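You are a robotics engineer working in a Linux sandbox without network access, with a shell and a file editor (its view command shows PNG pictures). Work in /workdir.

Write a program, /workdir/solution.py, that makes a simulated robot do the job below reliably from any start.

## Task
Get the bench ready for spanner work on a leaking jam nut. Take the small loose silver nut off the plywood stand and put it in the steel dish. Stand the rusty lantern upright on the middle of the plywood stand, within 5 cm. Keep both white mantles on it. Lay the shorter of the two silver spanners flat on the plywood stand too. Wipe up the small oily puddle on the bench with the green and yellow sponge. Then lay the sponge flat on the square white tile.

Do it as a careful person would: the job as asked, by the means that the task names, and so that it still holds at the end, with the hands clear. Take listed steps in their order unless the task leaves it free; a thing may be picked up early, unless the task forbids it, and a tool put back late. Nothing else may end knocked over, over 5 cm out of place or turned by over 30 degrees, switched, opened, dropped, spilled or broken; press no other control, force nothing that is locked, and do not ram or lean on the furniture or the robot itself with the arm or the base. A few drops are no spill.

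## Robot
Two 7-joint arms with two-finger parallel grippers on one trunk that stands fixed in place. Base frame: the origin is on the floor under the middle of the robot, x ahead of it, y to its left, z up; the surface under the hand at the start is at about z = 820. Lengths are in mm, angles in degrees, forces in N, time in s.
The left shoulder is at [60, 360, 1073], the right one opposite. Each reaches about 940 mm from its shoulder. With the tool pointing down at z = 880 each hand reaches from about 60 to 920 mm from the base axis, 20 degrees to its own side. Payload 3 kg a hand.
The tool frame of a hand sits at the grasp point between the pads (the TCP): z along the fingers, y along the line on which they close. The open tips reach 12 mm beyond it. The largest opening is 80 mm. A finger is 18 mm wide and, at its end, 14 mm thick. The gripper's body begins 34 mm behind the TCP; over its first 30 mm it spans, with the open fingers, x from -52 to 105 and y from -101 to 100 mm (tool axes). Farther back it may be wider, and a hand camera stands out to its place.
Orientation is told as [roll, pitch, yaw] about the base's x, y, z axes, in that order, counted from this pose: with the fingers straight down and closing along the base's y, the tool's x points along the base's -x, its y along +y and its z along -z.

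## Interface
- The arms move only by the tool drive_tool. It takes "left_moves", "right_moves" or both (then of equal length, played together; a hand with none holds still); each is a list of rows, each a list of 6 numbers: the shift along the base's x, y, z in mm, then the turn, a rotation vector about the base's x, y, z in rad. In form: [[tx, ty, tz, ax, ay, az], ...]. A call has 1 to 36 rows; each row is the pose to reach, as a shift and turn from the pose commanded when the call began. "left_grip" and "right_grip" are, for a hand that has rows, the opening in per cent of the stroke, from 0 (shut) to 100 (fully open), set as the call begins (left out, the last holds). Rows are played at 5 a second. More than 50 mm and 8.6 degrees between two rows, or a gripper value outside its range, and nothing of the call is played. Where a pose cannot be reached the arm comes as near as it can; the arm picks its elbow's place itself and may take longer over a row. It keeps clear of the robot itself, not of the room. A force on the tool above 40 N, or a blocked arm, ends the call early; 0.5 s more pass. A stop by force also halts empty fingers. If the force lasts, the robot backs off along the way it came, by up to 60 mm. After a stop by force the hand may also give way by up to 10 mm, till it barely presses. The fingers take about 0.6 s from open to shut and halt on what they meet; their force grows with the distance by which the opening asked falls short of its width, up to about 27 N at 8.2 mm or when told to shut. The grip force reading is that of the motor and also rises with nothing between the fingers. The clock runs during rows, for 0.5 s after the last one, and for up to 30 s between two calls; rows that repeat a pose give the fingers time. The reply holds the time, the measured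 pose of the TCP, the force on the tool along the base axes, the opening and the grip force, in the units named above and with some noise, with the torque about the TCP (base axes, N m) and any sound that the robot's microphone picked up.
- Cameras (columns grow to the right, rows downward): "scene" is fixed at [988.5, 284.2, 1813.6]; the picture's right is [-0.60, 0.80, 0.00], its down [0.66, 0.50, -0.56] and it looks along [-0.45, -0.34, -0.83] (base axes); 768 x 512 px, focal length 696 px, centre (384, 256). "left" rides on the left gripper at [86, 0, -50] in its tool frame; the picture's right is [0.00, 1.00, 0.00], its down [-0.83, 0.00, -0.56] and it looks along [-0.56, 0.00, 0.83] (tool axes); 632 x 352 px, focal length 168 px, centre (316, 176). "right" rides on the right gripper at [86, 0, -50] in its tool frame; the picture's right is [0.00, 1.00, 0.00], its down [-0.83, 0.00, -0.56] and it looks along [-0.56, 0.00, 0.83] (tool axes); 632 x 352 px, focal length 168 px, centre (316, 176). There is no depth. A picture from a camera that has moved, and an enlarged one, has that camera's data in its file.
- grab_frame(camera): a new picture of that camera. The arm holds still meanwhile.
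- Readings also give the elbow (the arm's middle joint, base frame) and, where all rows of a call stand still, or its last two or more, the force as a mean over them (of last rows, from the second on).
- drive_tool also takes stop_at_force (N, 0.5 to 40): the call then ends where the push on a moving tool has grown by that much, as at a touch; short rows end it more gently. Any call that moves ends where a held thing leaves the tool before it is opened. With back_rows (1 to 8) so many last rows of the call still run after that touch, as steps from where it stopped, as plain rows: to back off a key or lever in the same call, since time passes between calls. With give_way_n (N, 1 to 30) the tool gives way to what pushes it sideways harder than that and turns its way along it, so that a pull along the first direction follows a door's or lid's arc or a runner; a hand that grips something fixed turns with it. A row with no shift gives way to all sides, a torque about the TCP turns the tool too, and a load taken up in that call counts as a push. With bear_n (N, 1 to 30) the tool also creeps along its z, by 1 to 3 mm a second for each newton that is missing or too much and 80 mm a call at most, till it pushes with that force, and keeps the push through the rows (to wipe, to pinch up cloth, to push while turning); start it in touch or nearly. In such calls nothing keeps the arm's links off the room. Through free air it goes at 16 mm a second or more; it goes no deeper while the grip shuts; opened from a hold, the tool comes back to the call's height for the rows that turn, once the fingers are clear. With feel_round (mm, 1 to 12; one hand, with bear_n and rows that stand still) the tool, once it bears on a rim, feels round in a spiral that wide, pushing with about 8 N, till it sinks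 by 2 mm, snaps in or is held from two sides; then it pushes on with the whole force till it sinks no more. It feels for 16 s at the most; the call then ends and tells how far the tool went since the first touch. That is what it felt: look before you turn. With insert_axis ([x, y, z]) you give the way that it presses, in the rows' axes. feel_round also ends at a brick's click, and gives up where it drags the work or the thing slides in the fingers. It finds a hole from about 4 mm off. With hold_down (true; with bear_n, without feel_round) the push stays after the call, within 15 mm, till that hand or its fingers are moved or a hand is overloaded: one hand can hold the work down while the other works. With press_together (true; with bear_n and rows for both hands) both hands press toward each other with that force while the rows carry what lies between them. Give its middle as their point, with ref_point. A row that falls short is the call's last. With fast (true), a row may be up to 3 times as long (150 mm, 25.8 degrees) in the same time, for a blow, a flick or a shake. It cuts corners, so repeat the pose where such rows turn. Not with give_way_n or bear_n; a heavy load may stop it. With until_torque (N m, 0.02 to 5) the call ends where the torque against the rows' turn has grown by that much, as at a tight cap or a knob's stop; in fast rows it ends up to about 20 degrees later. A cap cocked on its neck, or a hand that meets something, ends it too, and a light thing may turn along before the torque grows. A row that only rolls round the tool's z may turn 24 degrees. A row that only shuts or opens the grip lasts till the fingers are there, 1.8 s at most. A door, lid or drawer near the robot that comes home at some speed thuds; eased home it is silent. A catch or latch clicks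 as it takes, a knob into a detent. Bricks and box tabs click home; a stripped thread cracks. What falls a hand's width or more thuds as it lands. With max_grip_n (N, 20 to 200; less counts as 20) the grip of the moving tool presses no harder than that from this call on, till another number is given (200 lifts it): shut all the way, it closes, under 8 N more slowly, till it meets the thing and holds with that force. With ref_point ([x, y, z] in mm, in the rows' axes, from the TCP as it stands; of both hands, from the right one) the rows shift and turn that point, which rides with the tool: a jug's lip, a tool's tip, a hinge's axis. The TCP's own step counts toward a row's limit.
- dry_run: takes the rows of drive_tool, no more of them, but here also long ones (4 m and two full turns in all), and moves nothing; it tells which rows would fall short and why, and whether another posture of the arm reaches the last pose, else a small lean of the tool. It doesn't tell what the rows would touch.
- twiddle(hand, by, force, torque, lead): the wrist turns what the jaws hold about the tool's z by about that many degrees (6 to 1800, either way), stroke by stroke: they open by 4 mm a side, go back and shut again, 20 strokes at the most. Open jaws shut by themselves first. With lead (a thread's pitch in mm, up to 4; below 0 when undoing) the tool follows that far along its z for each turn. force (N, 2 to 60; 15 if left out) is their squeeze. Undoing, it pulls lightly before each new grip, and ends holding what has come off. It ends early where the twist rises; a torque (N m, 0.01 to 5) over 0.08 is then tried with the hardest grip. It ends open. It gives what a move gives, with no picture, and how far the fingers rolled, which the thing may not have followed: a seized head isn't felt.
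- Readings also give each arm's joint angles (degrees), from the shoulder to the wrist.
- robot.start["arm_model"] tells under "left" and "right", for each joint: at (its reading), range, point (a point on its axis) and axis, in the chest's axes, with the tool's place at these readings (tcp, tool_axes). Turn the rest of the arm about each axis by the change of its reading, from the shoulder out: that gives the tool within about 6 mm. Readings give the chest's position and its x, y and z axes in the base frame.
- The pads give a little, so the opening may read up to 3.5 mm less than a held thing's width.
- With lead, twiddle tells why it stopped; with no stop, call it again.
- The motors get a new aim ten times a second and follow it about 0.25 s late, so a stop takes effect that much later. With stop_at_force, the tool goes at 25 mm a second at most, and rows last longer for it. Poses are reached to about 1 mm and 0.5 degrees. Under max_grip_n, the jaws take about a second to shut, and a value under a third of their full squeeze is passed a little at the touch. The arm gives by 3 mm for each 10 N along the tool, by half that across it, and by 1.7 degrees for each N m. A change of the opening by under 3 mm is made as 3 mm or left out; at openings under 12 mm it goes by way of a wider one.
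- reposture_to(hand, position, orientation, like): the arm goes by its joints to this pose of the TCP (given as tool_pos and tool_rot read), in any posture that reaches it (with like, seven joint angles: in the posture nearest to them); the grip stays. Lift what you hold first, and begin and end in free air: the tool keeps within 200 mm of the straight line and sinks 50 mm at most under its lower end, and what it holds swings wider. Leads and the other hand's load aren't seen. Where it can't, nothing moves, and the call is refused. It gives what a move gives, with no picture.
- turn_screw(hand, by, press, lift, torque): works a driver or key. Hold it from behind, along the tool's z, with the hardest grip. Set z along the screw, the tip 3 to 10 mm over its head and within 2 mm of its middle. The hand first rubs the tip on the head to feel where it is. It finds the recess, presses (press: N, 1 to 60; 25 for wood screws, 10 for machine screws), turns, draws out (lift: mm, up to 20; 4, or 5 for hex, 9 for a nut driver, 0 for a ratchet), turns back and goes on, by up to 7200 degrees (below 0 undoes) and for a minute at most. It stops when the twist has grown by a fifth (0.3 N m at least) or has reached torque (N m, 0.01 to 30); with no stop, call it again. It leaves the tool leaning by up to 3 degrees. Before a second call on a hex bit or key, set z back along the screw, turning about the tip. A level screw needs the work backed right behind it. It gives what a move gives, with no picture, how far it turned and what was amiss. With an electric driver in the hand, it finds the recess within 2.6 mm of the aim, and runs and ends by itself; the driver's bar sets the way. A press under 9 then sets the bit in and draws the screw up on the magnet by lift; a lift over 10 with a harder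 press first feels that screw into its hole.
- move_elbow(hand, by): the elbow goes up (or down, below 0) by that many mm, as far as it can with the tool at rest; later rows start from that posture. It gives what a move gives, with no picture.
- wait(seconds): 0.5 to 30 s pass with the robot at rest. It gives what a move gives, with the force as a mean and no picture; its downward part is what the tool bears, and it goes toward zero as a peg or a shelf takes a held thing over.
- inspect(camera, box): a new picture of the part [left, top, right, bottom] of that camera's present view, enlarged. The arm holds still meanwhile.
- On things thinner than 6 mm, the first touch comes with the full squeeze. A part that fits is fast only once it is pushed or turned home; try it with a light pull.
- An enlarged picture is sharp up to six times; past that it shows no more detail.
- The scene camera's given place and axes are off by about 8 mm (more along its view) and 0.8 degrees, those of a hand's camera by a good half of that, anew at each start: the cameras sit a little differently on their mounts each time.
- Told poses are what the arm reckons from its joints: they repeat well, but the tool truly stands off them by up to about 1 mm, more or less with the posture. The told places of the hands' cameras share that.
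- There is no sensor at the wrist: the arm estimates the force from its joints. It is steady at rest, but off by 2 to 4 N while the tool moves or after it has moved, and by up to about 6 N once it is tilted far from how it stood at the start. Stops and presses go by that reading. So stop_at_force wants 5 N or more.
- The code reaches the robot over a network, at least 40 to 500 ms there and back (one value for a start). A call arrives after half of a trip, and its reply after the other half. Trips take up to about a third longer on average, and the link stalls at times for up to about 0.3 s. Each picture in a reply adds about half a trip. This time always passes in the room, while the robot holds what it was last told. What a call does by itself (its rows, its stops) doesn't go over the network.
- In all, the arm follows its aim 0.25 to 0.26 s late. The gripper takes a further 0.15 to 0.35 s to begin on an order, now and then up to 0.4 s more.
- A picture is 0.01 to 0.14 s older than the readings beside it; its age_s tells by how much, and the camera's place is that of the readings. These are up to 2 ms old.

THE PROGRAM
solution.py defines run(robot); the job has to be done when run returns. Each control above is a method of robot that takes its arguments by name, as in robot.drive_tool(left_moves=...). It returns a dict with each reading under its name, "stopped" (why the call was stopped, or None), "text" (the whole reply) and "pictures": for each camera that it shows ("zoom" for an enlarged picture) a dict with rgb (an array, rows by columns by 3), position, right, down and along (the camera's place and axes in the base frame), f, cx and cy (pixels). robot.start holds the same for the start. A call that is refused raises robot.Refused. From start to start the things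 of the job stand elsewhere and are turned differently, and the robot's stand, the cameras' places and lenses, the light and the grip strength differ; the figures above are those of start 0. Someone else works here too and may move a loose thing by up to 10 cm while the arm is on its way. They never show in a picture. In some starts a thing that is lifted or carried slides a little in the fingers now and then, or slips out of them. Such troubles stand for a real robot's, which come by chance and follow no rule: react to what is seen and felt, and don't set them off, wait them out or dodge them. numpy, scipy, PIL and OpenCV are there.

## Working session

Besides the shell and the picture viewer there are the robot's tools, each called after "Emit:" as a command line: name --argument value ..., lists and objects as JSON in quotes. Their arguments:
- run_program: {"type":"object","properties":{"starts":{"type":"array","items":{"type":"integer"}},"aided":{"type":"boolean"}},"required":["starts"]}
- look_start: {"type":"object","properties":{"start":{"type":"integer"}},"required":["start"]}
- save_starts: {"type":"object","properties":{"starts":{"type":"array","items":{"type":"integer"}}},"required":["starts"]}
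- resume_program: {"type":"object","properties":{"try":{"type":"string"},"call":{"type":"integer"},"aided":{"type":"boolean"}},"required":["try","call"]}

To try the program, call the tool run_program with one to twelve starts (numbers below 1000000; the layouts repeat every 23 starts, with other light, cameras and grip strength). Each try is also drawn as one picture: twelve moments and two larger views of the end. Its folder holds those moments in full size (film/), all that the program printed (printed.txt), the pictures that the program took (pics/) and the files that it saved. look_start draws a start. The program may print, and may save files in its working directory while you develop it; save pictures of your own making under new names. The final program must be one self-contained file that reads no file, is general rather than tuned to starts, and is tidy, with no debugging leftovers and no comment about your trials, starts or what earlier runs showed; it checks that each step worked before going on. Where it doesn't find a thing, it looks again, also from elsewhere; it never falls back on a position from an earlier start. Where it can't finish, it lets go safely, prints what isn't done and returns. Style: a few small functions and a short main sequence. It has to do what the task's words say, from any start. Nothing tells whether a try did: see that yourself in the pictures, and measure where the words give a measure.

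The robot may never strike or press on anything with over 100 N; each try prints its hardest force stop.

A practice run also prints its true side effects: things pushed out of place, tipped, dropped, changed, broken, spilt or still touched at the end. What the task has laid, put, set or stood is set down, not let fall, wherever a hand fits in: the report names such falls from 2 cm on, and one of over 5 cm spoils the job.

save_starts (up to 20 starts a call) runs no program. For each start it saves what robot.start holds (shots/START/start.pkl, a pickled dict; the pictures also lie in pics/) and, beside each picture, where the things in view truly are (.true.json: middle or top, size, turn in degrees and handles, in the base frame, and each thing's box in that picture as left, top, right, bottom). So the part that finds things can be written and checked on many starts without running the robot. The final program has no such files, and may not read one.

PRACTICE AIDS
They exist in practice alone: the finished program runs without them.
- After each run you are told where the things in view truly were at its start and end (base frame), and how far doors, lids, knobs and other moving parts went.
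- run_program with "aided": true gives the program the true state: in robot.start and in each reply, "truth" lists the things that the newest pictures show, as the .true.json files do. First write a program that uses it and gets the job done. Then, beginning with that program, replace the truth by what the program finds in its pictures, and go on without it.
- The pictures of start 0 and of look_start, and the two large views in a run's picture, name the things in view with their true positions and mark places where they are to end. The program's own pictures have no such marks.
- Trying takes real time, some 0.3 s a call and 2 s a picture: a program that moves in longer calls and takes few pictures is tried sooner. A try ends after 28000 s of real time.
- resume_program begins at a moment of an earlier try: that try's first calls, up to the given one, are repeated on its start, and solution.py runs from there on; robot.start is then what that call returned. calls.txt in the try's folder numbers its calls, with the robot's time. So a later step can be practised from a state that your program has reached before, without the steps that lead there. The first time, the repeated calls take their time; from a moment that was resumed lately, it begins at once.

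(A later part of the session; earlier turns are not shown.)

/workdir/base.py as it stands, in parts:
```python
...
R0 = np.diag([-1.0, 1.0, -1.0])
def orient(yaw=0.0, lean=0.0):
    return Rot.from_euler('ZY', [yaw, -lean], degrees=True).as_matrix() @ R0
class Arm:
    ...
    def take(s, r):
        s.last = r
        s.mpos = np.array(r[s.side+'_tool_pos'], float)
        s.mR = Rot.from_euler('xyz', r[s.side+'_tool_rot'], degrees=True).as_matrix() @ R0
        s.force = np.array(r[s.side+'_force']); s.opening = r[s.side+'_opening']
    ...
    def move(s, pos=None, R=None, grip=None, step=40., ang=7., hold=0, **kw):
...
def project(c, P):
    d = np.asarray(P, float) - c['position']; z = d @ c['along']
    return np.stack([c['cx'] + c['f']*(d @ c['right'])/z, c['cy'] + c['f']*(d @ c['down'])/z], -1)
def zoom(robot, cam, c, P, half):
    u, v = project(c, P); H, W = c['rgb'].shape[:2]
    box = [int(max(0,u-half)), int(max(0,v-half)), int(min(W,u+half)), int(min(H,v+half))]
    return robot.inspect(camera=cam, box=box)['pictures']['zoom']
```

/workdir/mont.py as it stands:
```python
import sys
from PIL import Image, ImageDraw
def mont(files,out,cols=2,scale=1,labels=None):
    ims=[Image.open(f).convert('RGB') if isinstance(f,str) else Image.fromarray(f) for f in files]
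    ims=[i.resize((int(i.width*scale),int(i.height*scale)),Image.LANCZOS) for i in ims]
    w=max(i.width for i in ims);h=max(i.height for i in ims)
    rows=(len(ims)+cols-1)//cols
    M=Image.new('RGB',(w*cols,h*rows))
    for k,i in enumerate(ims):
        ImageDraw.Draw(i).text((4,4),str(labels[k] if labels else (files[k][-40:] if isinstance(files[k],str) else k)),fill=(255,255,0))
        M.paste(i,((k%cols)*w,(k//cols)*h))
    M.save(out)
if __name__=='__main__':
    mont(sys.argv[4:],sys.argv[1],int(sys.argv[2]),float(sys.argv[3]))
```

View /workdir/view/a.png

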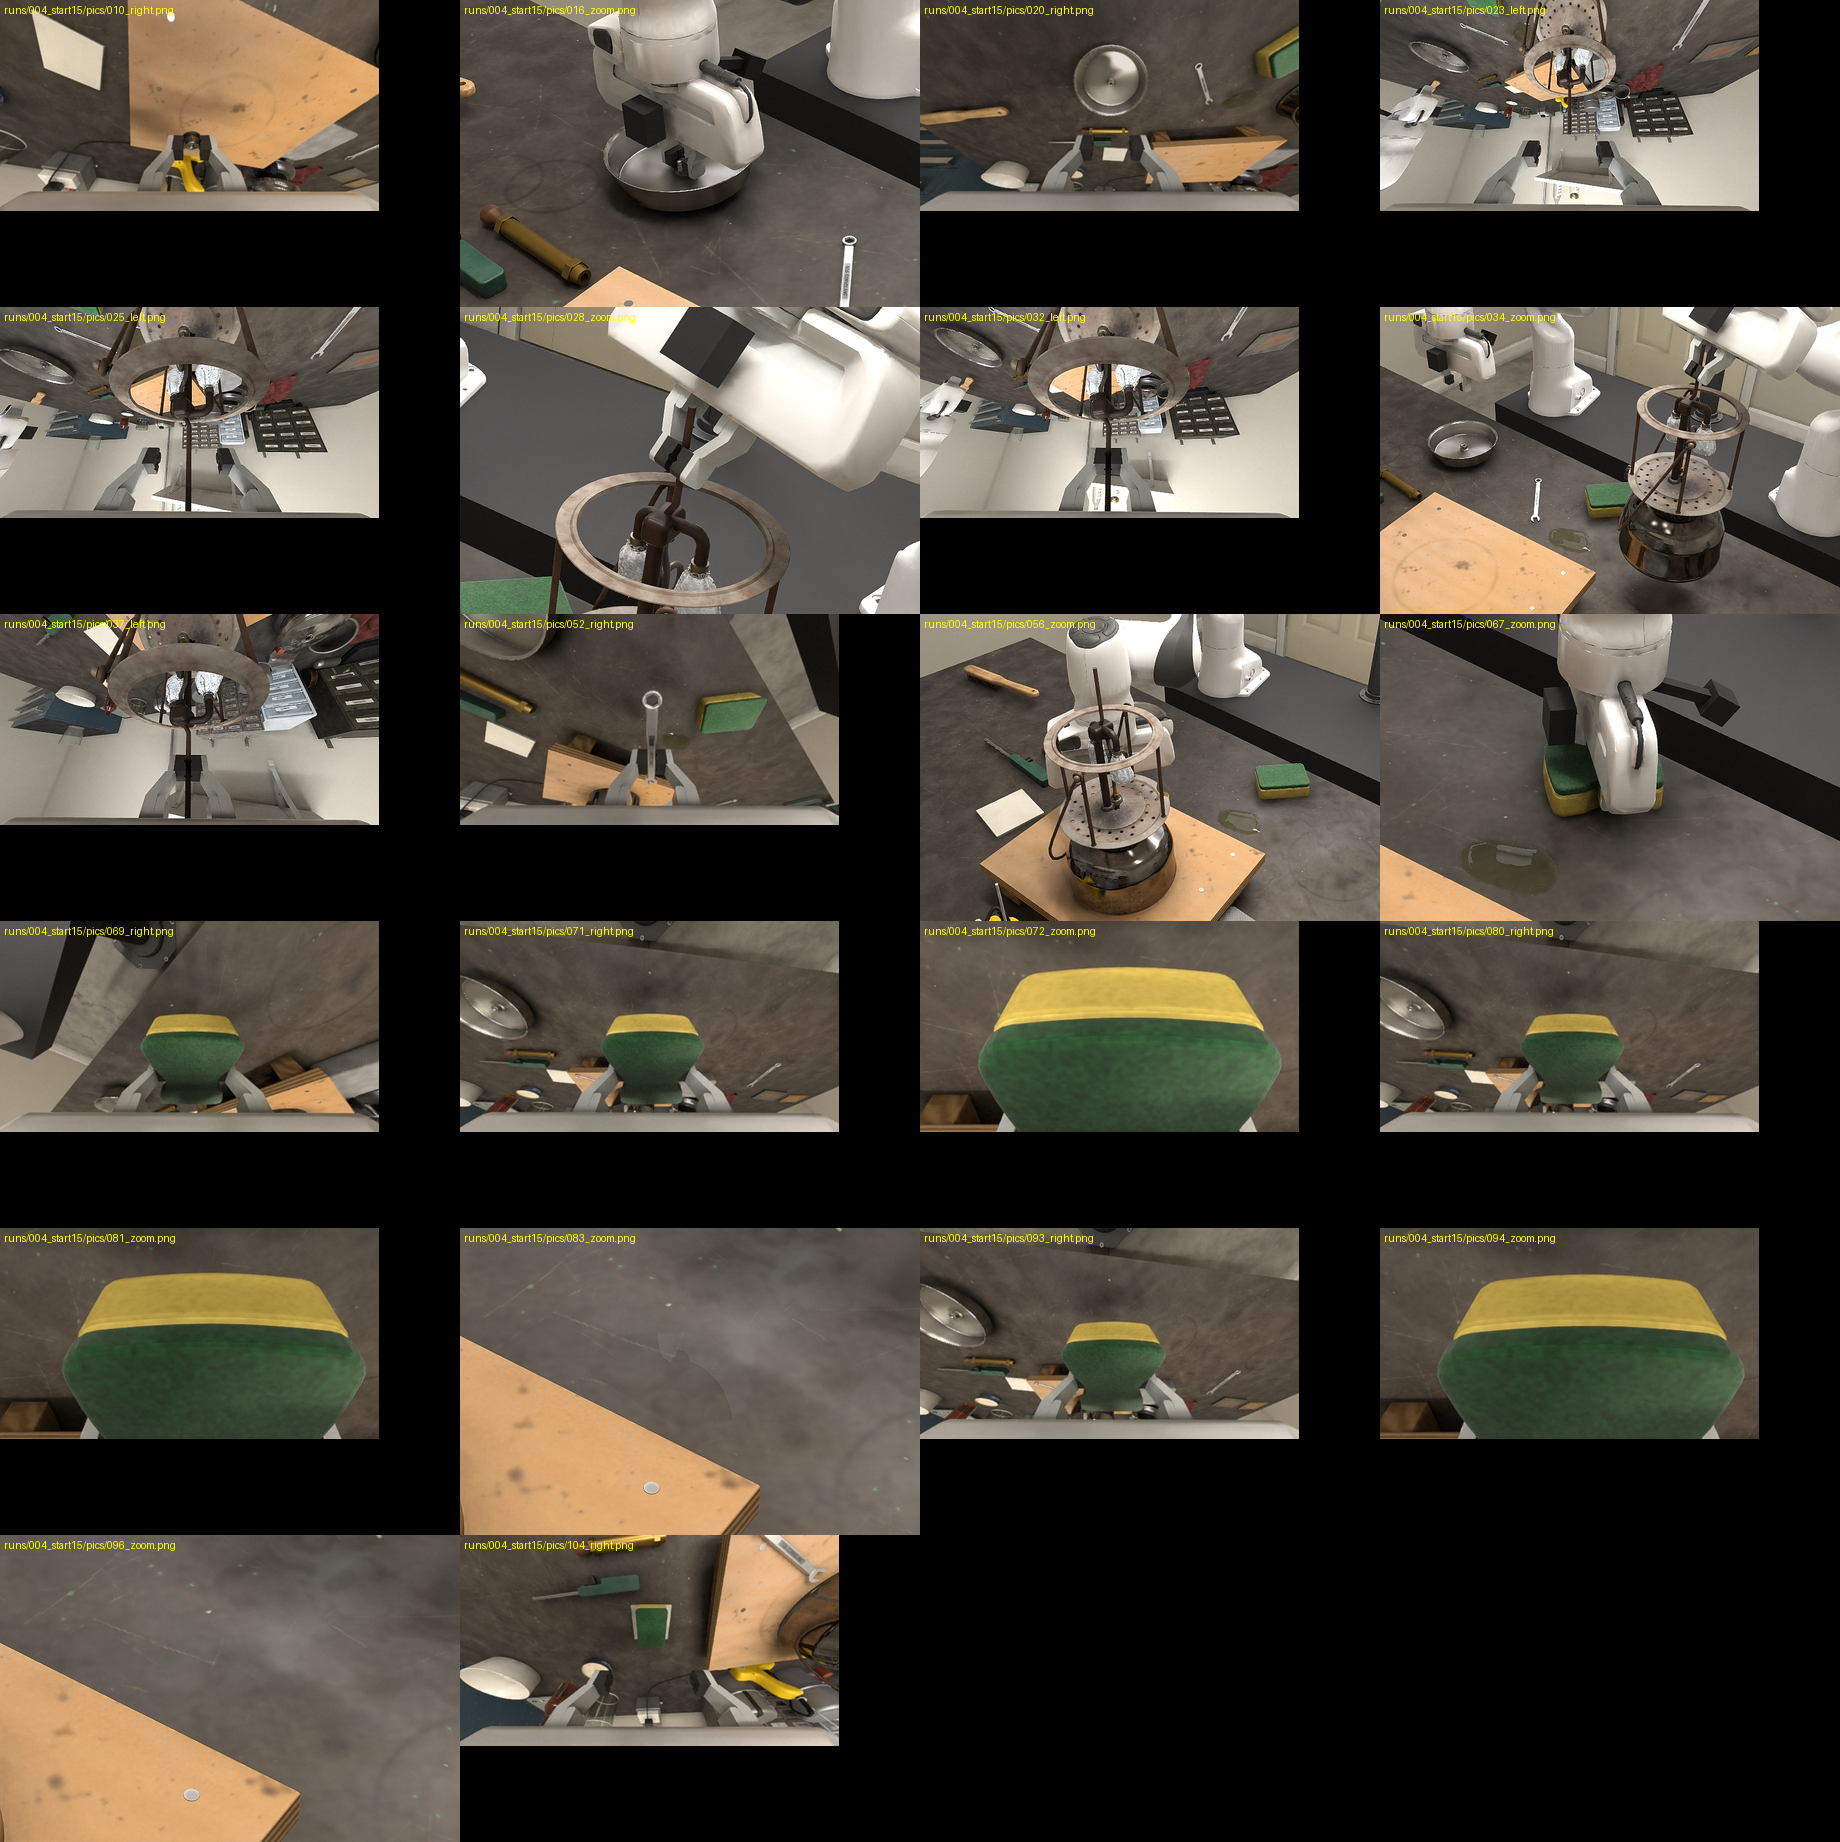

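View /workdir/runs/004_start15/film.png

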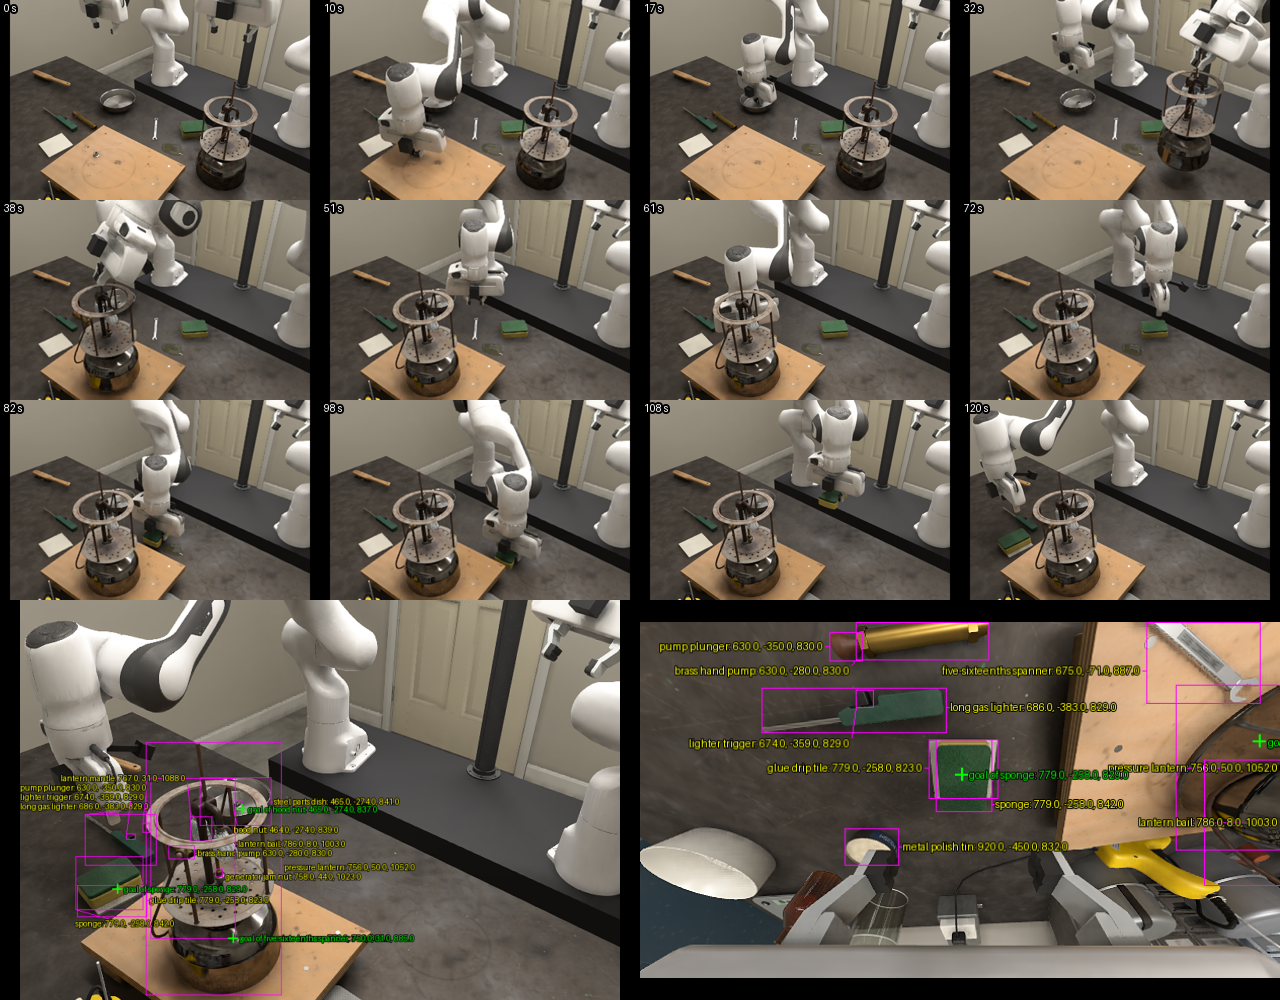

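```bash
cd /workdir; cat > kin.py <<'E'
from scipy.optimize import least_squares
def fk(model, q):
    R, t = np.eye(3), np.array([0,0,1073.]); pts=[]; axes=[]
    for a0,a,p,ax in zip(model['at'],q,np.array(model['point']),np.array(model['axis'])):
        pts.append(R@p+t); axes.append(R@ax)
        T=Rot.from_rotvec(ax*np.radians(a-a0)).as_matrix(); t=t+R@(p-T@p); R=R@T
    return np.array(pts),np.array(axes),R@model['tcp']+t,R@np.array(model['tool_axes']).T
def swivel(pts):
    s,e,w=pts[0],pts[3],pts[4]; d=(w-s)/np.linalg.norm(w-s); l=np.cross([0,0,1],d); l/=np.linalg.norm(l); u=np.cross(d,l)
    return np.degrees(np.arctan2((e-s)@l,(e-s)@u))
def ik(model,q0,pos,R,sw):
    def res(q):
        p,a,t,Q=fk(model,q); return np.r_[t-pos,200*Rot.from_matrix(Q@R.T).as_rotvec(),swivel(p)-sw]
    return least_squares(res,q0,bounds=np.array(model['range']).T).x
def rpy(R): return list(map(float,Rot.from_matrix(R@R0).as_euler('xyz',degrees=True)))
E
cat base.py kin.py > solution.py; cat >> solution.py <<'E'
def run(robot):
    L, R = Arm(robot,'left'), Arm(robot,'right'); M=robot.start['arm_model']['left']
    def rep(tag):
        q=L.last['left_joint angles']; p,a,t,Q=fk(M,q); print(tag,L.mpos,q,'elbow',L.last['left_elbow'],'sw %.1f'%swivel(p),'fkerr',(t-L.mpos).round(1),p[4].round())
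    def dry(A,p,Q): 
        r=robot.dry_run(**{A.side+'_moves':[list(map(float,np.r_[np.array(p)-A.pos,Rot.from_matrix(Q@A.R.T).as_rotvec()]))]}); print(p,r['text'][-420:],list(r.keys()))
    dry(R,[799,141,900],orient(34,25)); dry(R,[785,132,900],orient(34,25)); dry(R,[866,94,900],orient(30,25))
    R.move([420,-250,1130],orient(55,45))
    L.move(L.pos+[0,0,30]); rep('up')
    L.move([720,160,1200],orient(-10,10)); rep('over')
    L.move([790,141,1030],orient(-10,10)); rep('hover')
    robot.grab_frame(camera='right');robot.grab_frame(camera='scene')
    q=ik(M,L.last['left_joint angles'],L.pos,L.R,-50); print(q)
    r=robot.reposture_to(hand='left',position=list(map(float,L.pos)),orientation=rpy(L.R),like=list(map(float,q))); L.take(r); rep('rep'); print(r['clock'])
    for z in (1000,970,940,910):
        L.move([799,141,z],step=10); rep('down')
    c=robot.grab_frame(camera='right')['pictures']['right']; zoom(robot,'right',c,[550,220,1100],100); robot.grab_frame(camera='scene')
    L.move(hold=15); rep('hold')
    L.move([799,141,940],step=3,stop_at_force=6); rep('saf')
    L.move([720,-50,940],step=20); rep('aside')
    L.move([720,-50,1050],step=20); rep('up')
    L.move([600,0,1250],step=40); rep('up')
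    L.move([400,300,1300],step=40); rep('home')
E
```

```text
(no output)
```

Emit:
run_program --starts '[13]' --aided true

```text
start 13: the program ran to its end; ended at 38 s after 23 calls; force stops 0; side effects: sponge was laid on the spill, not wiped over it; picture: runs/005_start13/film.png
truly, at the start (base frame, mm): hood nut middle [799.0, 141.0, 890.0], turned 172.0 degrees; steel parts dish middle [501.0, -278.0, 841.0], turned 131.0 degrees; pressure lantern middle [490.0, 250.0, 987.0], turned -90.0 degrees; plywood work stand top [750.0, 31.0, 885.0], turned -84.0 degrees; five-sixteenths spanner middle [351.0, -171.0, 822.0], turned 98.0 degrees; sponge middle [463.0, -71.0, 836.0]; glue drip tile middle [822.0, -254.0, 823.0], turned 99.0 degrees; right mantle holder middle [501.0, 229.0, 1047.0], turned to 0.0 degrees (shut 0.0, open 8.0); left mantle holder middle [501.0, 272.0, 1047.0], turned to 0.0 degrees (shut 0.0, open 8.0); lantern mantle middle [501.0, 231.0, 1023.0], turned -90.0 degrees; looped generator tube middle [480.0, 246.0, 1004.0], turned -90.0 degrees; lantern mantle middle [501.0, 274.0, 1024.0], turned -90.0 degrees; lantern bail middle [520.0, 208.0, 938.0], turned to -0.0 degrees (shut 0.0, open 160.0); fuel valve wheel middle [504.0, 174.0, 924.0], turned to 0.0 degrees (shut 0.0, open 180.0); filler cap middle [413.0, 247.0, 903.0], turned -90.0 degrees; brass hand pump middle [630.0, -280.0, 830.0], turned 90.0 degrees
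truly, at the end (base frame, mm): hood nut middle [799.0, 141.0, 890.0], turned 172.0 degrees; steel parts dish middle [501.0, -278.0, 841.0], turned 131.0 degrees; pressure lantern middle [490.0, 250.0, 987.0], turned -90.0 degrees; plywood work stand top [750.0, 31.0, 885.0], turned -84.0 degrees; five-sixteenths spanner middle [351.0, -171.0, 822.0], turned 98.0 degrees; sponge middle [463.0, -71.0, 836.0]; glue drip tile middle [822.0, -254.0, 823.0], turned 99.0 degrees; left mantle holder middle [501.0, 272.0, 1047.0], turned to 0.0 degrees (shut 0.0, open 8.0); right mantle holder middle [501.0, 229.0, 1047.0], turned to 0.0 degrees (shut 0.0, open 8.0); lantern mantle middle [501.0, 274.0, 1024.0], turned -90.0 degrees; lantern mantle middle [501.0, 231.0, 1023.0], turned -90.0 degrees; looped generator tube middle [480.0, 246.0, 1004.0], turned -90.0 degrees; brass hand pump middle [630.0, -280.0, 830.0], turned 90.0 degrees; pump plunger middle [630.0, -350.0, 830.0], slid to 0.0 (shut 0.0, open 90.0); lantern bail middle [520.0, 208.0, 938.0], turned to -0.0 degrees (shut 0.0, open 160.0); filler cap middle [413.0, 247.0, 903.0], turned -90.0 degrees
truly, parts that move: right mantle holder turns from 0 (shut) to 8 (open) degrees: 0 at the start, 0 to 0 on the way, 0 at the end; left mantle holder turns from 0 (shut) to 8 (open) degrees: 0 at the start, 0 to 0 on the way, 0 at the end; lantern bail turns from 0 (shut) to 160 (open) degrees: -0 at the start, -0 to -0 on the way, -0 at the end; fuel valve wheel turns from 0 (shut) to 180 (open) degrees: 0 at the start, 0 to 0 on the way, 0 at the end; pump plunger slides from 0 (shut) to 90 (open) mm: 0 at the start, 0 to 0 on the way, 0 at the end; cable tie tail turns from 0 (shut) to -80 (open) degrees: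 -0 at the start, -0 to -0 on the way, -0 at the end; glue gun trigger turns from 0 (shut) to 16 (open) degrees: -0 at the start, -0 to -0 on the way, -0 at the end; stove case handle turns from 0 (shut) to 90 (open) degrees: -0 at the start, -0 to -0 on the way, -0 at the end
ext', 'every row is in reach', 'truth', 'pictures']
[866, 94, 900] right hand would fall short: row 1 (row 1: the arm is stretched; short by 68.0 mm and 5.0 degrees; no clear posture reaches the last pose from here) ['stopped', 'text', 'right hand would fall short', 'truth', 'pictures']
up [ 464.4  141.6 1269. ] [17.1, -17.3, 9.3, 107.9, 2.8, 89.2, 26.0] elbow [40.0, 352.0, 1399.0] sw -4.1 fkerr [-0.3 -0.3 -0.2] [ 385.  180. 1476.]
over [ 720.   160.  1200.8] [12.7, 18.3, 5.6, 77.7, -3.2, 74.2, 8.4] elbow [231.0, 312.9, 1346.8] sw 2.0 fkerr [ 0.2 -0.4  0.1] [ 603.  194. 1390.]
hover [ 789.6  140.8 1030.6] [13.4, 35.9, 4.8, 75.4, -4.8, 58.9, 9.3] elbow [303.0, 295.0, 1281.1] sw 2.9 fkerr [ 0.6  1.2 -0.4] [ 673.  177. 1219.]
[ 56.48615323  55.28837274 -65.40514839  72.36491146  51.82750614
  71.50760684 -15.42349304]
rep [ 789.9  140.6 1030.4] [55.2, 53.0, -61.9, 72.6, 48.4, 70.0, -14.2] elbow [276.9, 175.0, 1232.0] sw -46.2 fkerr [0.1 0.1 0.6] [ 668.  141. 1220.]
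13.0
down [799.1 141.1 999.7] [53.1, 55.5, -59.5, 71.5, 49.4, 67.9, -14.3] elbow [287.1, 175.0, 1217.1] sw -46.1 fkerr [-0.1 -0.   0.5] [ 678.  141. 1189.]
down [799.  140.8 970.1] [53.0, 56.8, -57.7, 73.2, 50.1, 64.8, -15.0] elbow [289.0, 172.0, 1209.1] sw -45.5 fkerr [-0.1 -0.3  0. ] [ 678.  139. 1159.]
down [799.  141.2 940.3] [53.3, 59.3, -57.6, 74.3, 52.8, 62.7, -16.3] elbow [292.0, 165.9, 1195.9] sw -46.8 fkerr [0.  0.6 0.2] [ 678.  138. 1130.]
down [798.8 141.1 910.4] [52.7, 61.0, -55.6, 74.9, 53.6, 60.0, -16.7] elbow [295.0, 163.0, 1184.9] sw -46.2 fkerr [-0.1  0.1  0.1] [ 678.  137. 1100.]
hold [798.7 141.1 910.1] [52.7, 61.0, -55.6, 74.9, 53.6, 60.0, -16.7] elbow [295.0, 163.0, 1184.9] sw -46.2 fkerr [0.  0.1 0.4] [ 678.  137. 1100.]
saf [798.8 141.  940.5] [52.9, 58.6, -56.5, 74.4, 51.7, 62.2, -15.9] elbow [292.0, 166.9, 1199.0] sw -45.6 fkerr [-0.1 -0.3  0.3] [ 677.  138. 1130.]
aside [719.7 -49.5 939.4] [67.7, 60.4, -57.0, 71.5, 49.5, 63.0, 1.7] elbow [236.9, 111.8, 1190.0] sw -47.0 fkerr [-0.1 -0.4  0.9] [ 599.  -26. 1129.]
up [ 719.9  -49.5 1050.2] [66.3, 54.8, -60.8, 63.9, 45.2, 74.1, 4.6] elbow [239.0, 131.3, 1221.9] sw -47.3 fkerr [-0.6 -0.6  0.4] [ 600.  -22. 1239.]
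up [6.0040e+02 9.0000e-01 1.2496e+03] [93.1, 32.1, -81.7, 78.8, 31.1, 85.1, 6.3] elbow [132.1, 177.9, 1334.1] sw -39.6 fkerr [-0.5 -0.3  0.3] [ 481.   32. 1438.]
home [ 399.4  300.2 1299.8] [133.6, 53.6, -150.7, 123.5, 29.4, 96.3, -30.4] elbow [-56.9, 179.0, 1317.8] sw -52.6 fkerr [ 0.4  0.1 -0.1] [ 283.  276. 1490.]
```

```bash
cd /workdir; R=runs/005_start13; head -3 $R/printed.txt | cut -c1-300; python3 mont.py view/a.png 2 0.9 $(ls $R/pics/*.png | grep -v '000_')
```

```text
[799, 141, 900] right hand would fall short: row 1 (row 1: the arm is stretched; short by 11.0 mm and 1.0 degrees; no clear posture reaches the last pose from here) ['stopped', 'text', 'right hand would fall short', 'truth', 'pictures']
[785, 132, 900] every row is in reach ['stopped', 'text', 'every row is in reach', 'truth', 'pictures']
[866, 94, 900] right hand would fall short: row 1 (row 1: the arm is stretched; short by 68.0 mm and 5.0 degrees; no clear posture reaches the last pose from here) ['stopped', 'text', 'right hand would fall short', 'truth', 'pictures']
```

View /workdir/view/a.png

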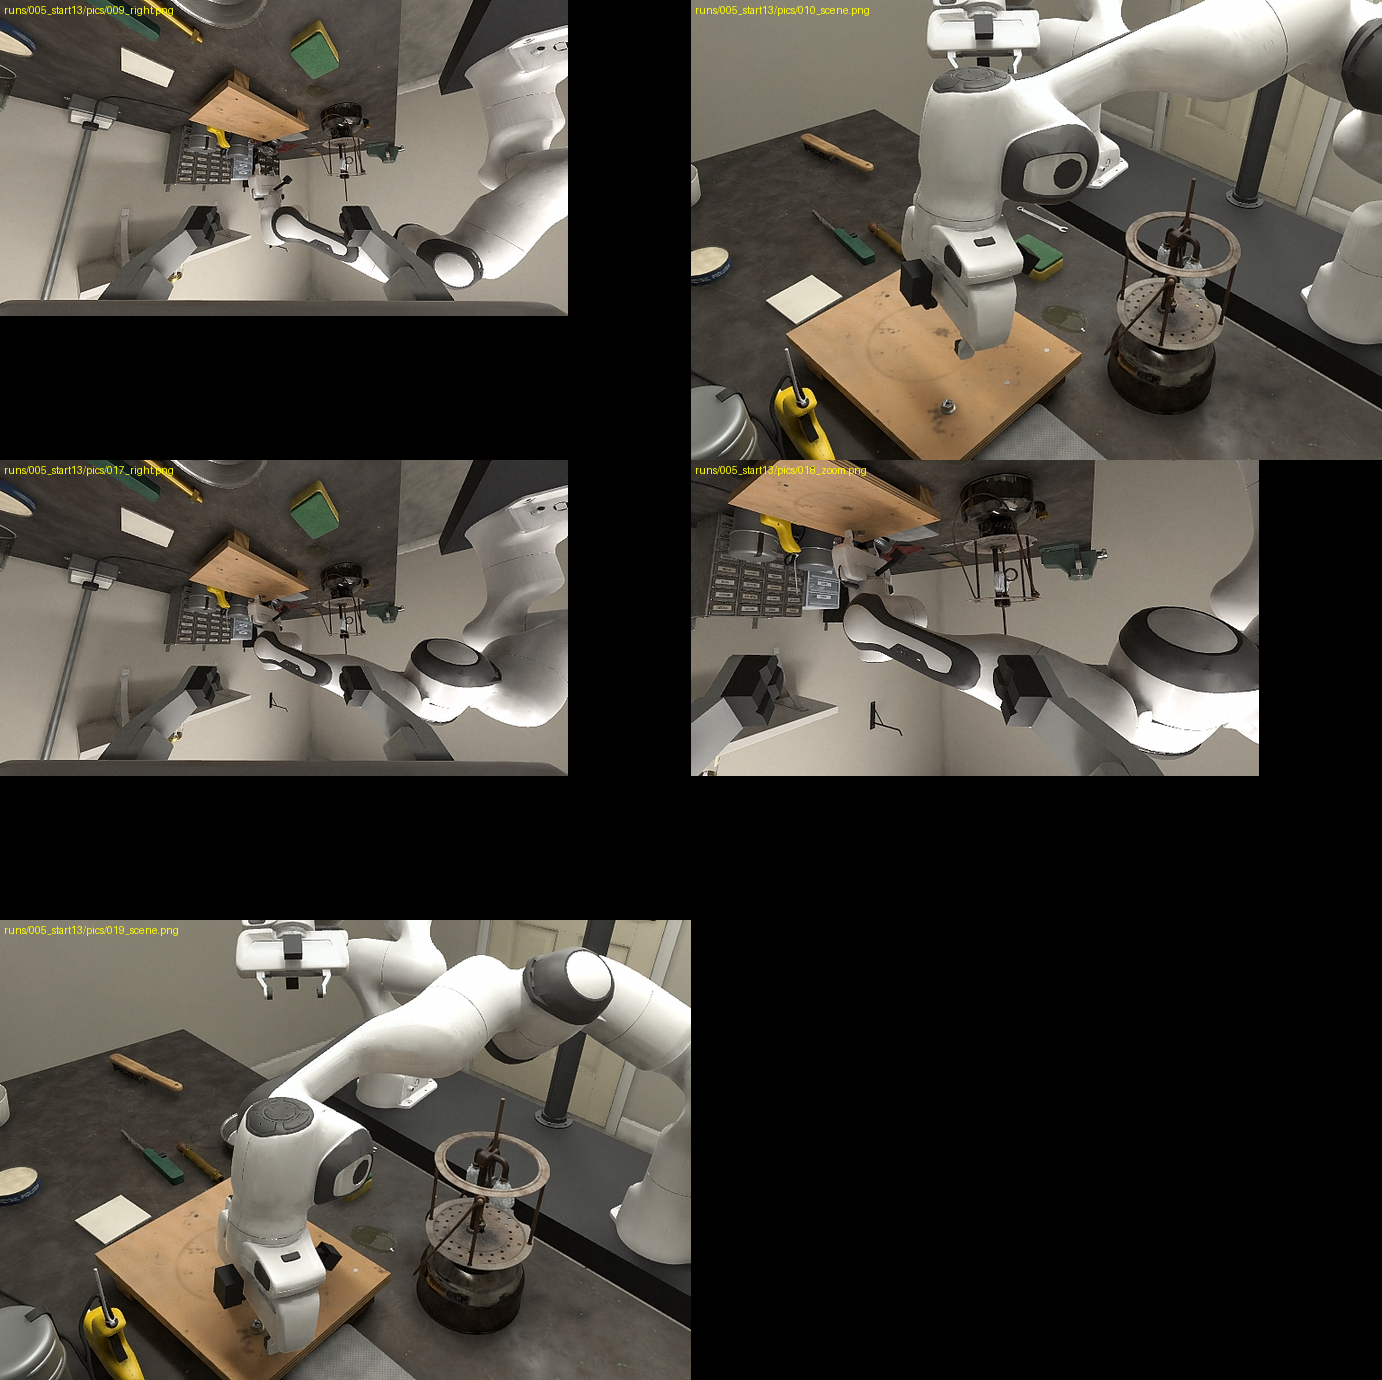

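```bash
cd /workdir; cat base.py > solution.py; cat >> solution.py <<'E'
def region(robot,cam,c,P,hx,hy):
    pts=np.array([[P[0]+a*hx,P[1]+b*hy,P[2]] for a in(-1,1) for b in(-1,1)]); uv=project(c,pts)
    lo=np.clip(uv.min(0),0,[600,320]);hi=np.clip(uv.max(0),30,[632,352])
    return robot.inspect(camera=cam,box=[int(v) for v in np.r_[lo,hi]])['pictures']['zoom']
def run(robot):
    L, R = Arm(robot,'left'), Arm(robot,'right'); D={}
    T={t['name']:t for t in robot.start['truth']}
    def grab(cam):
        r=robot.grab_frame(camera=cam); T.update({t['name']:t for t in r['truth']}); return r['pictures'][cam]
    def keep(k,p): D[k]=(p,dict(T))
    L.move([*L.pos[:2],1300]); L.move([330,300,1300],orient(-10,15))
    R.move([450,-150,1330],orient(0,2))
    c=grab('left'); keep('L',c); keep('Lz',region(robot,'left',c,[520,250,1065],190,250))
    c=grab('right'); keep('R',c); keep('Rnear',region(robot,'right',c,[470,-130,820],220,430)); keep('Rfar',region(robot,'right',c,[770,-100,850],230,400))
    P=lambda n:np.array(T[n].get('centre',T[n].get('top')),float)
    keep('Rstand',region(robot,'right',c,P('plywood work stand'),150,190))
    lan=P('pressure lantern')*[1,1,0]+[10,0,1065]
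    Q=orient(-22,40); L.move(lan+[0,0,55]-Q[:,2]*110,Q,grip=70); c=grab('left'); keep('lanb',c); keep('lan',region(robot,'left',c,lan,110,110))
    L.move([330,400,1300],orient(0,15))
    for n,lean,h,half in [('hood nut',20,130,70),('steel parts dish',10,200,130),('five-sixteenths spanner',10,130,110),('sponge',10,130,100),('glue drip tile',20,200,110)]:
        p=P(n); yaw=np.degrees(np.arctan2(p[1]+360,p[0]-60)); Q=orient(yaw,lean); t=p-Q[:,2]*h
        d=t[:2]-[60,-360]; t[:2]-=d*max(0,1-770/np.linalg.norm(d))
        R.move([420,-200,1100],step=48); R.move(t,Q,grip=60,step=48); c=grab('right'); keep(n,region(robot,'right',c,P(n),half,half))
    R.move([420,-200,1100],step=48); p=lan*[1,1,0]+[20,-175,820]; R.move(p+[-30,-60,230],orient(20,10),step=48); c=grab('right'); keep('puddle',region(robot,'right',c,p,110,110))
    pickle.dump(D,open('data.pkl','wb'))
E
```

```text
(no output)
```

Emit:
run_program --starts '[46,47,48,49]' --aided true

```text
start 46: the program ran to its end; ended at 52 s after 37 calls; force stops 0; side effects: sponge was laid on the spill, not wiped over it; picture: runs/006_start46/film.png
truly, at the start (base frame, mm): hood nut middle [811.0, 37.0, 890.0], turned 96.0 degrees; steel parts dish middle [389.0, -226.0, 841.0], turned -173.0 degrees; pressure lantern middle [440.0, 300.0, 987.0], turned -90.0 degrees; plywood work stand top [700.0, 81.0, 885.0], turned -84.0 degrees; five-sixteenths spanner middle [359.0, -45.0, 822.0], turned -36.0 degrees; sponge middle [303.0, 89.0, 836.0]; glue drip tile middle [761.0, -286.0, 823.0], turned -174.0 degrees; left mantle holder middle [451.0, 322.0, 1047.0], turned to 0.0 degrees (shut 0.0, open 8.0); right mantle holder middle [451.0, 279.0, 1047.0], turned to 0.0 degrees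 (shut 0.0, open 8.0); lantern mantle middle [451.0, 324.0, 1024.0], turned -90.0 degrees; lantern mantle middle [451.0, 281.0, 1023.0], turned -90.0 degrees; looped generator tube middle [430.0, 296.0, 1004.0], turned -90.0 degrees; generator jam nut middle [442.0, 294.0, 958.0], turned to 0.0 degrees (shut 0.0, open 1440.0); lantern bail middle [470.0, 258.0, 938.0], turned to -0.0 degrees (shut 0.0, open 160.0); fuel valve wheel middle [454.0, 224.0, 924.0], turned to 0.0 degrees (shut 0.0, open 180.0); stove knob middle [800.0, 279.0, 878.0], turned -69.0 degrees
truly, at the end (base frame, mm): hood nut middle [811.0, 37.0, 890.0], turned 96.0 degrees; steel parts dish middle [389.0, -226.0, 841.0], turned -173.0 degrees; pressure lantern middle [440.0, 300.0, 987.0], turned -90.0 degrees; plywood work stand top [700.0, 81.0, 885.0], turned -84.0 degrees; five-sixteenths spanner middle [359.0, -45.0, 822.0], turned -36.0 degrees; sponge middle [303.0, 89.0, 836.0]; glue drip tile middle [761.0, -286.0, 823.0], turned -174.0 degrees; fuel valve wheel middle [454.0, 224.0, 924.0], turned to 0.0 degrees (shut 0.0, open 180.0); right mantle holder middle [451.0, 279.0, 1047.0], turned to 0.0 degrees (shut 0.0, open 8.0); lantern mantle middle [451.0, 281.0, 1023.0], turned -90.0 degrees; lantern bail middle [470.0, 258.0, 938.0], turned to -0.0 degrees (shut 0.0, open 160.0); looped generator tube middle [430.0, 296.0, 1004.0], turned -90.0 degrees; generator jam nut middle [442.0, 294.0, 958.0], turned to 0.0 degrees (shut 0.0, open 1440.0); left mantle holder middle [451.0, 322.0, 1047.0], turned to 0.0 degrees (shut 0.0, open 8.0); lantern mantle middle [451.0, 324.0, 1024.0], turned -90.0 degrees; filler cap middle [363.0, 297.0, 903.0], turned -90.0 degrees
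truly, parts that move: left mantle holder turns from 0 (shut) to 8 (open) degrees: 0 at the start, 0 to 0 on the way, 0 at the end; right mantle holder turns from 0 (shut) to 8 (open) degrees: 0 at the start, 0 to 0 on the way, 0 at the end; generator jam nut turns from 0 (shut) to 1440 (open) degrees: 0 at the start, 0 to 0 on the way, 0 at the end; lantern bail turns from 0 (shut) to 160 (open) degrees: -0 at the start, -0 to -0 on the way, -0 at the end; fuel valve wheel turns from 0 (shut) to 180 (open) degrees: 0 at the start, 0 to 0 on the way, 0 at the end; pump plunger slides from 0 (shut) to 90 (open) mm: 0 at the start, 0 to 0 on the way, 0 at the end; lighter trigger slides from 0 (shut) to 9 (open) mm: -0 at the start, -0 to -0 on the way, -0 at the end; cable tie tail turns from 0 (shut) to -80 (open) degrees: -0 at the start, -0 to -0 on the way, -0 at the end

start 47: the program ran to its end; ended at 39 s after 37 calls; force stops 0; side effects: sponge was laid on the spill, not wiped over it; picture: runs/006_start47/film.png
truly, at the start (base frame, mm): hood nut middle [786.0, 157.0, 890.0], turned -30.0 degrees; steel parts dish middle [353.0, -271.0, 841.0], turned -109.0 degrees; pressure lantern middle [440.0, 300.0, 987.0], turned -90.0 degrees; plywood work stand top [700.0, 81.0, 885.0], turned -84.0 degrees; five-sixteenths spanner middle [361.0, 32.0, 822.0], turned -162.0 degrees; sponge middle [298.0, 142.0, 836.0]; glue drip tile middle [833.0, -281.0, 823.0], turned -92.0 degrees; right mantle holder middle [451.0, 279.0, 1047.0], turned to 0.0 degrees (shut 0.0, open 8.0); left mantle holder middle [451.0, 322.0, 1047.0], turned to 0.0 degrees (shut 0.0, open 8.0); lantern mantle middle [451.0, 281.0, 1023.0], turned -90.0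 degrees; lantern mantle middle [451.0, 324.0, 1024.0], turned -90.0 degrees; looped generator tube middle [430.0, 296.0, 1004.0], turned -90.0 degrees; lantern bail middle [470.0, 258.0, 938.0], turned to -0.0 degrees (shut 0.0, open 160.0); fuel valve wheel middle [454.0, 224.0, 924.0], turned to 0.0 degrees (shut 0.0, open 180.0); filler cap middle [363.0, 297.0, 903.0], turned -90.0 degrees; hard foam pad middle [730.0, 322.0, 840.0], turned -90.0 degrees
truly, at the end (base frame, mm): hood nut middle [786.0, 157.0, 890.0], turned -30.0 degrees; steel parts dish middle [353.0, -271.0, 841.0], turned -109.0 degrees; pressure lantern middle [440.0, 300.0, 987.0], turned -90.0 degrees; plywood work stand top [700.0, 81.0, 885.0], turned -84.0 degrees; five-sixteenths spanner middle [361.0, 32.0, 822.0], turned -162.0 degrees; sponge middle [298.0, 142.0, 836.0]; glue drip tile middle [833.0, -281.0, 823.0], turned -92.0 degrees; fuel valve wheel middle [454.0, 224.0, 924.0], turned to 0.0 degrees (shut 0.0, open 180.0); right mantle holder middle [451.0, 279.0, 1047.0], turned to 0.0 degrees (shut 0.0, open 8.0); lantern mantle middle [451.0, 281.0, 1023.0], turned -90.0 degrees; lantern bail middle [470.0, 258.0, 938.0], turned to -0.0 degrees (shut 0.0, open 160.0); looped generator tube middle [430.0, 296.0, 1004.0], turned -90.0 degrees; generator jam nut middle [442.0, 294.0, 958.0], turned to 0.0 degrees (shut 0.0, open 1440.0); left mantle holder middle [451.0, 322.0, 1047.0], turned to 0.0 degrees (shut 0.0, open 8.0); lantern mantle middle [451.0, 324.0, 1024.0], turned -90.0 degrees; filler cap middle [363.0, 297.0, 903.0], turned -90.0 degrees
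truly, parts that move: right mantle holder turns from 0 (shut) to 8 (open) degrees: 0 at the start, 0 to 0 on the way, 0 at the end; left mantle holder turns from 0 (shut) to 8 (open) degrees: 0 at the start, 0 to 0 on the way, 0 at the end; lantern bail turns from 0 (shut) to 160 (open) degrees: -0 at the start, -0 to -0 on the way, -0 at the end; fuel valve wheel turns from 0 (shut) to 180 (open) degrees: 0 at the start, 0 to 0 on the way, 0 at the end; generator jam nut turns from 0 (shut) to 1440 (open) degrees: 0 at the start, 0 to 0 on the way, 0 at the end; pump plunger slides from 0 (shut) to 90 (open) mm: 0 at the start, 0 to 0 on the way, 0 at the end; lighter trigger slides from 0 (shut) to 9 (open) mm: -0 at the start, -0 to -0 on the way, -0 at the end; cable tie tail turns from 0 (shut) to -80 (open) degrees: -0 at the start, -0 to -0 on the way, -0 at the end

start 48: the program ran to its end; ended at 32 s after 37 calls; force stops 0; side effects: sponge was laid on the spill, not wiped over it; picture: runs/006_start48/film.png
truly, at the start (base frame, mm): hood nut middle [747.0, 121.0, 890.0], turned -119.0 degrees; steel parts dish middle [443.0, -231.0, 841.0], turned 72.0 degrees; pressure lantern middle [440.0, 300.0, 987.0], turned -90.0 degrees; plywood work stand top [700.0, 81.0, 885.0], turned -84.0 degrees; five-sixteenths spanner middle [479.0, -15.0, 822.0], turned 88.0 degrees; sponge middle [324.0, -36.0, 836.0]; glue drip tile middle [801.0, -250.0, 823.0], turned 163.0 degrees; right mantle holder middle [451.0, 279.0, 1047.0], turned to 0.0 degrees (shut 0.0, open 8.0); left mantle holder middle [451.0, 322.0, 1047.0], turned to 0.0 degrees (shut 0.0, open 8.0); lantern mantle middle [451.0, 281.0, 1023.0], turned -90.0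 degrees; lantern mantle middle [451.0, 324.0, 1024.0], turned -90.0 degrees; looped generator tube middle [430.0, 296.0, 1004.0], turned -90.0 degrees; lantern bail middle [470.0, 258.0, 938.0], turned to -0.0 degrees (shut 0.0, open 160.0); fuel valve wheel middle [454.0, 224.0, 924.0], turned to 0.0 degrees (shut 0.0, open 180.0); filler cap middle [363.0, 297.0, 903.0], turned -90.0 degrees; brass hand pump middle [580.0, -230.0, 830.0], turned 90.0 degrees
truly, at the end (base frame, mm): hood nut middle [747.0, 121.0, 890.0], turned -119.0 degrees; steel parts dish middle [443.0, -231.0, 841.0], turned 72.0 degrees; pressure lantern middle [440.0, 300.0, 987.0], turned -90.0 degrees; plywood work stand top [700.0, 81.0, 885.0], turned -84.0 degrees; five-sixteenths spanner middle [479.0, -15.0, 822.0], turned 88.0 degrees; sponge middle [324.0, -36.0, 836.0]; glue drip tile middle [801.0, -250.0, 823.0], turned 163.0 degrees; fuel valve wheel middle [454.0, 224.0, 924.0], turned to 0.0 degrees (shut 0.0, open 180.0); right mantle holder middle [451.0, 279.0, 1047.0], turned to 0.0 degrees (shut 0.0, open 8.0); lantern mantle middle [451.0, 281.0, 1023.0], turned -90.0 degrees; lantern bail middle [470.0, 258.0, 938.0], turned to -0.0 degrees (shut 0.0, open 160.0); looped generator tube middle [430.0, 296.0, 1004.0], turned -90.0 degrees; generator jam nut middle [442.0, 294.0, 958.0], turned to 0.0 degrees (shut 0.0, open 1440.0); left mantle holder middle [451.0, 322.0, 1047.0], turned to 0.0 degrees (shut 0.0, open 8.0); lantern mantle middle [451.0, 324.0, 1024.0], turned -90.0 degrees; filler cap middle [363.0, 297.0, 903.0], turned -90.0 degrees
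truly, parts that move: right mantle holder turns from 0 (shut) to 8 (open) degrees: 0 at the start, 0 to 0 on the way, 0 at the end; left mantle holder turns from 0 (shut) to 8 (open) degrees: 0 at the start, 0 to 0 on the way, 0 at the end; lantern bail turns from 0 (shut) to 160 (open) degrees: -0 at the start, -0 to -0 on the way, -0 at the end; fuel valve wheel turns from 0 (shut) to 180 (open) degrees: 0 at the start, 0 to 0 on the way, 0 at the end; generator jam nut turns from 0 (shut) to 1440 (open) degrees: 0 at the start, 0 to 0 on the way, 0 at the end; pump plunger slides from 0 (shut) to 90 (open) mm: 0 at the start, 0 to 0 on the way, 0 at the end; lighter trigger slides from 0 (shut) to 9 (open) mm: -0 at the start, -0 to -0 on the way, -0 at the end; glue gun trigger turns from 0 (shut) to 16 (open) degrees: -0 at the start, -0 to -0 on the way, -0 at the end

start 49: the program ran to its end; ended at 32 s after 37 calls; force stops 0; side effects: sponge was laid on the spill, not wiped over it; picture: runs/006_start49/film.png
truly, at the start (base frame, mm): hood nut middle [710.0, 41.0, 890.0], turned 155.0 degrees; steel parts dish middle [471.0, -313.0, 841.0], turned -162.0 degrees; pressure lantern middle [490.0, 250.0, 987.0], turned -90.0 degrees; plywood work stand top [750.0, 31.0, 885.0], turned -84.0 degrees; five-sixteenths spanner middle [464.0, -144.0, 822.0], turned -55.0 degrees; sponge middle [363.0, -28.0, 836.0]; glue drip tile middle [785.0, -284.0, 823.0], turned 86.0 degrees; lantern mantle middle [501.0, 231.0, 1023.0], turned -90.0 degrees; lantern mantle middle [501.0, 274.0, 1024.0], turned -90.0 degrees; looped generator tube middle [480.0, 246.0, 1004.0], turned -90.0 degrees; lantern bail middle [520.0, 208.0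, 938.0], turned to -0.0 degrees (shut 0.0, open 160.0); fuel valve wheel middle [504.0, 174.0, 924.0], turned to 0.0 degrees (shut 0.0, open 180.0); brass hand pump middle [630.0, -280.0, 830.0], turned 90.0 degrees; filler cap middle [413.0, 247.0, 903.0], turned -90.0 degrees; pump plunger middle [630.0, -350.0, 830.0], slid to 0.0 (shut 0.0, open 90.0); lighter trigger middle [674.0, -359.0, 829.0], slid to -0.0 (shut 0.0, open 9.0)
truly, at the end (base frame, mm): hood nut middle [710.0, 41.0, 890.0], turned 155.0 degrees; steel parts dish middle [471.0, -313.0, 841.0], turned -162.0 degrees; pressure lantern middle [490.0, 250.0, 987.0], turned -90.0 degrees; plywood work stand top [750.0, 31.0, 885.0], turned -84.0 degrees; five-sixteenths spanner middle [464.0, -144.0, 822.0], turned -55.0 degrees; sponge middle [363.0, -28.0, 836.0]; glue drip tile middle [785.0, -284.0, 823.0], turned 86.0 degrees; fuel valve wheel middle [504.0, 174.0, 924.0], turned to 0.0 degrees (shut 0.0, open 180.0); right mantle holder middle [501.0, 229.0, 1047.0], turned to 0.0 degrees (shut 0.0, open 8.0); lantern mantle middle [501.0, 231.0, 1023.0], turned -90.0 degrees; lantern bail middle [520.0, 208.0, 938.0], turned to -0.0 degrees (shut 0.0, open 160.0); looped generator tube middle [480.0, 246.0, 1004.0], turned -90.0 degrees; generator jam nut middle [492.0, 244.0, 958.0], turned to 0.0 degrees (shut 0.0, open 1440.0); left mantle holder middle [501.0, 272.0, 1047.0], turned to 0.0 degrees (shut 0.0, open 8.0); lantern mantle middle [501.0, 274.0, 1024.0], turned -90.0 degrees; filler cap middle [413.0, 247.0, 903.0], turned -90.0 degrees
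truly, parts that move: lantern bail turns from 0 (shut) to 160 (open) degrees: -0 at the start, -0 to -0 on the way, -0 at the end; fuel valve wheel turns from 0 (shut) to 180 (open) degrees: 0 at the start, 0 to 0 on the way, 0 at the end; pump plunger slides from 0 (shut) to 90 (open) mm: 0 at the start, 0 to 0 on the way, 0 at the end; lighter trigger slides from 0 (shut) to 9 (open) mm: -0 at the start, -0 to -0 on the way, -0 at the end; left mantle holder turns from 0 (shut) to 8 (open) degrees: 0 at the start, 0 to 0 on the way, 0 at the end; right mantle holder turns from 0 (shut) to 8 (open) degrees: 0 at the start, 0 to 0 on the way, 0 at the end; generator jam nut turns from 0 (shut) to 1440 (open) degrees: 0 at the start, 0 to 0 on the way, 0 at the end; cable tie tail turns from 0 (shut) to -80 (open) degrees: -0 at the start, -0 to -0 on the way, -0 at the end
```

```bash
cd /workdir; ls runs runs/*46
```

```text
runs:
003_start15
004_start15
005_start13
006_start46
006_start47
006_start48
006_start49

runs/006_start46:
calls.txt
data.pkl
film
film.png
pics
printed.txt
solution.py
```

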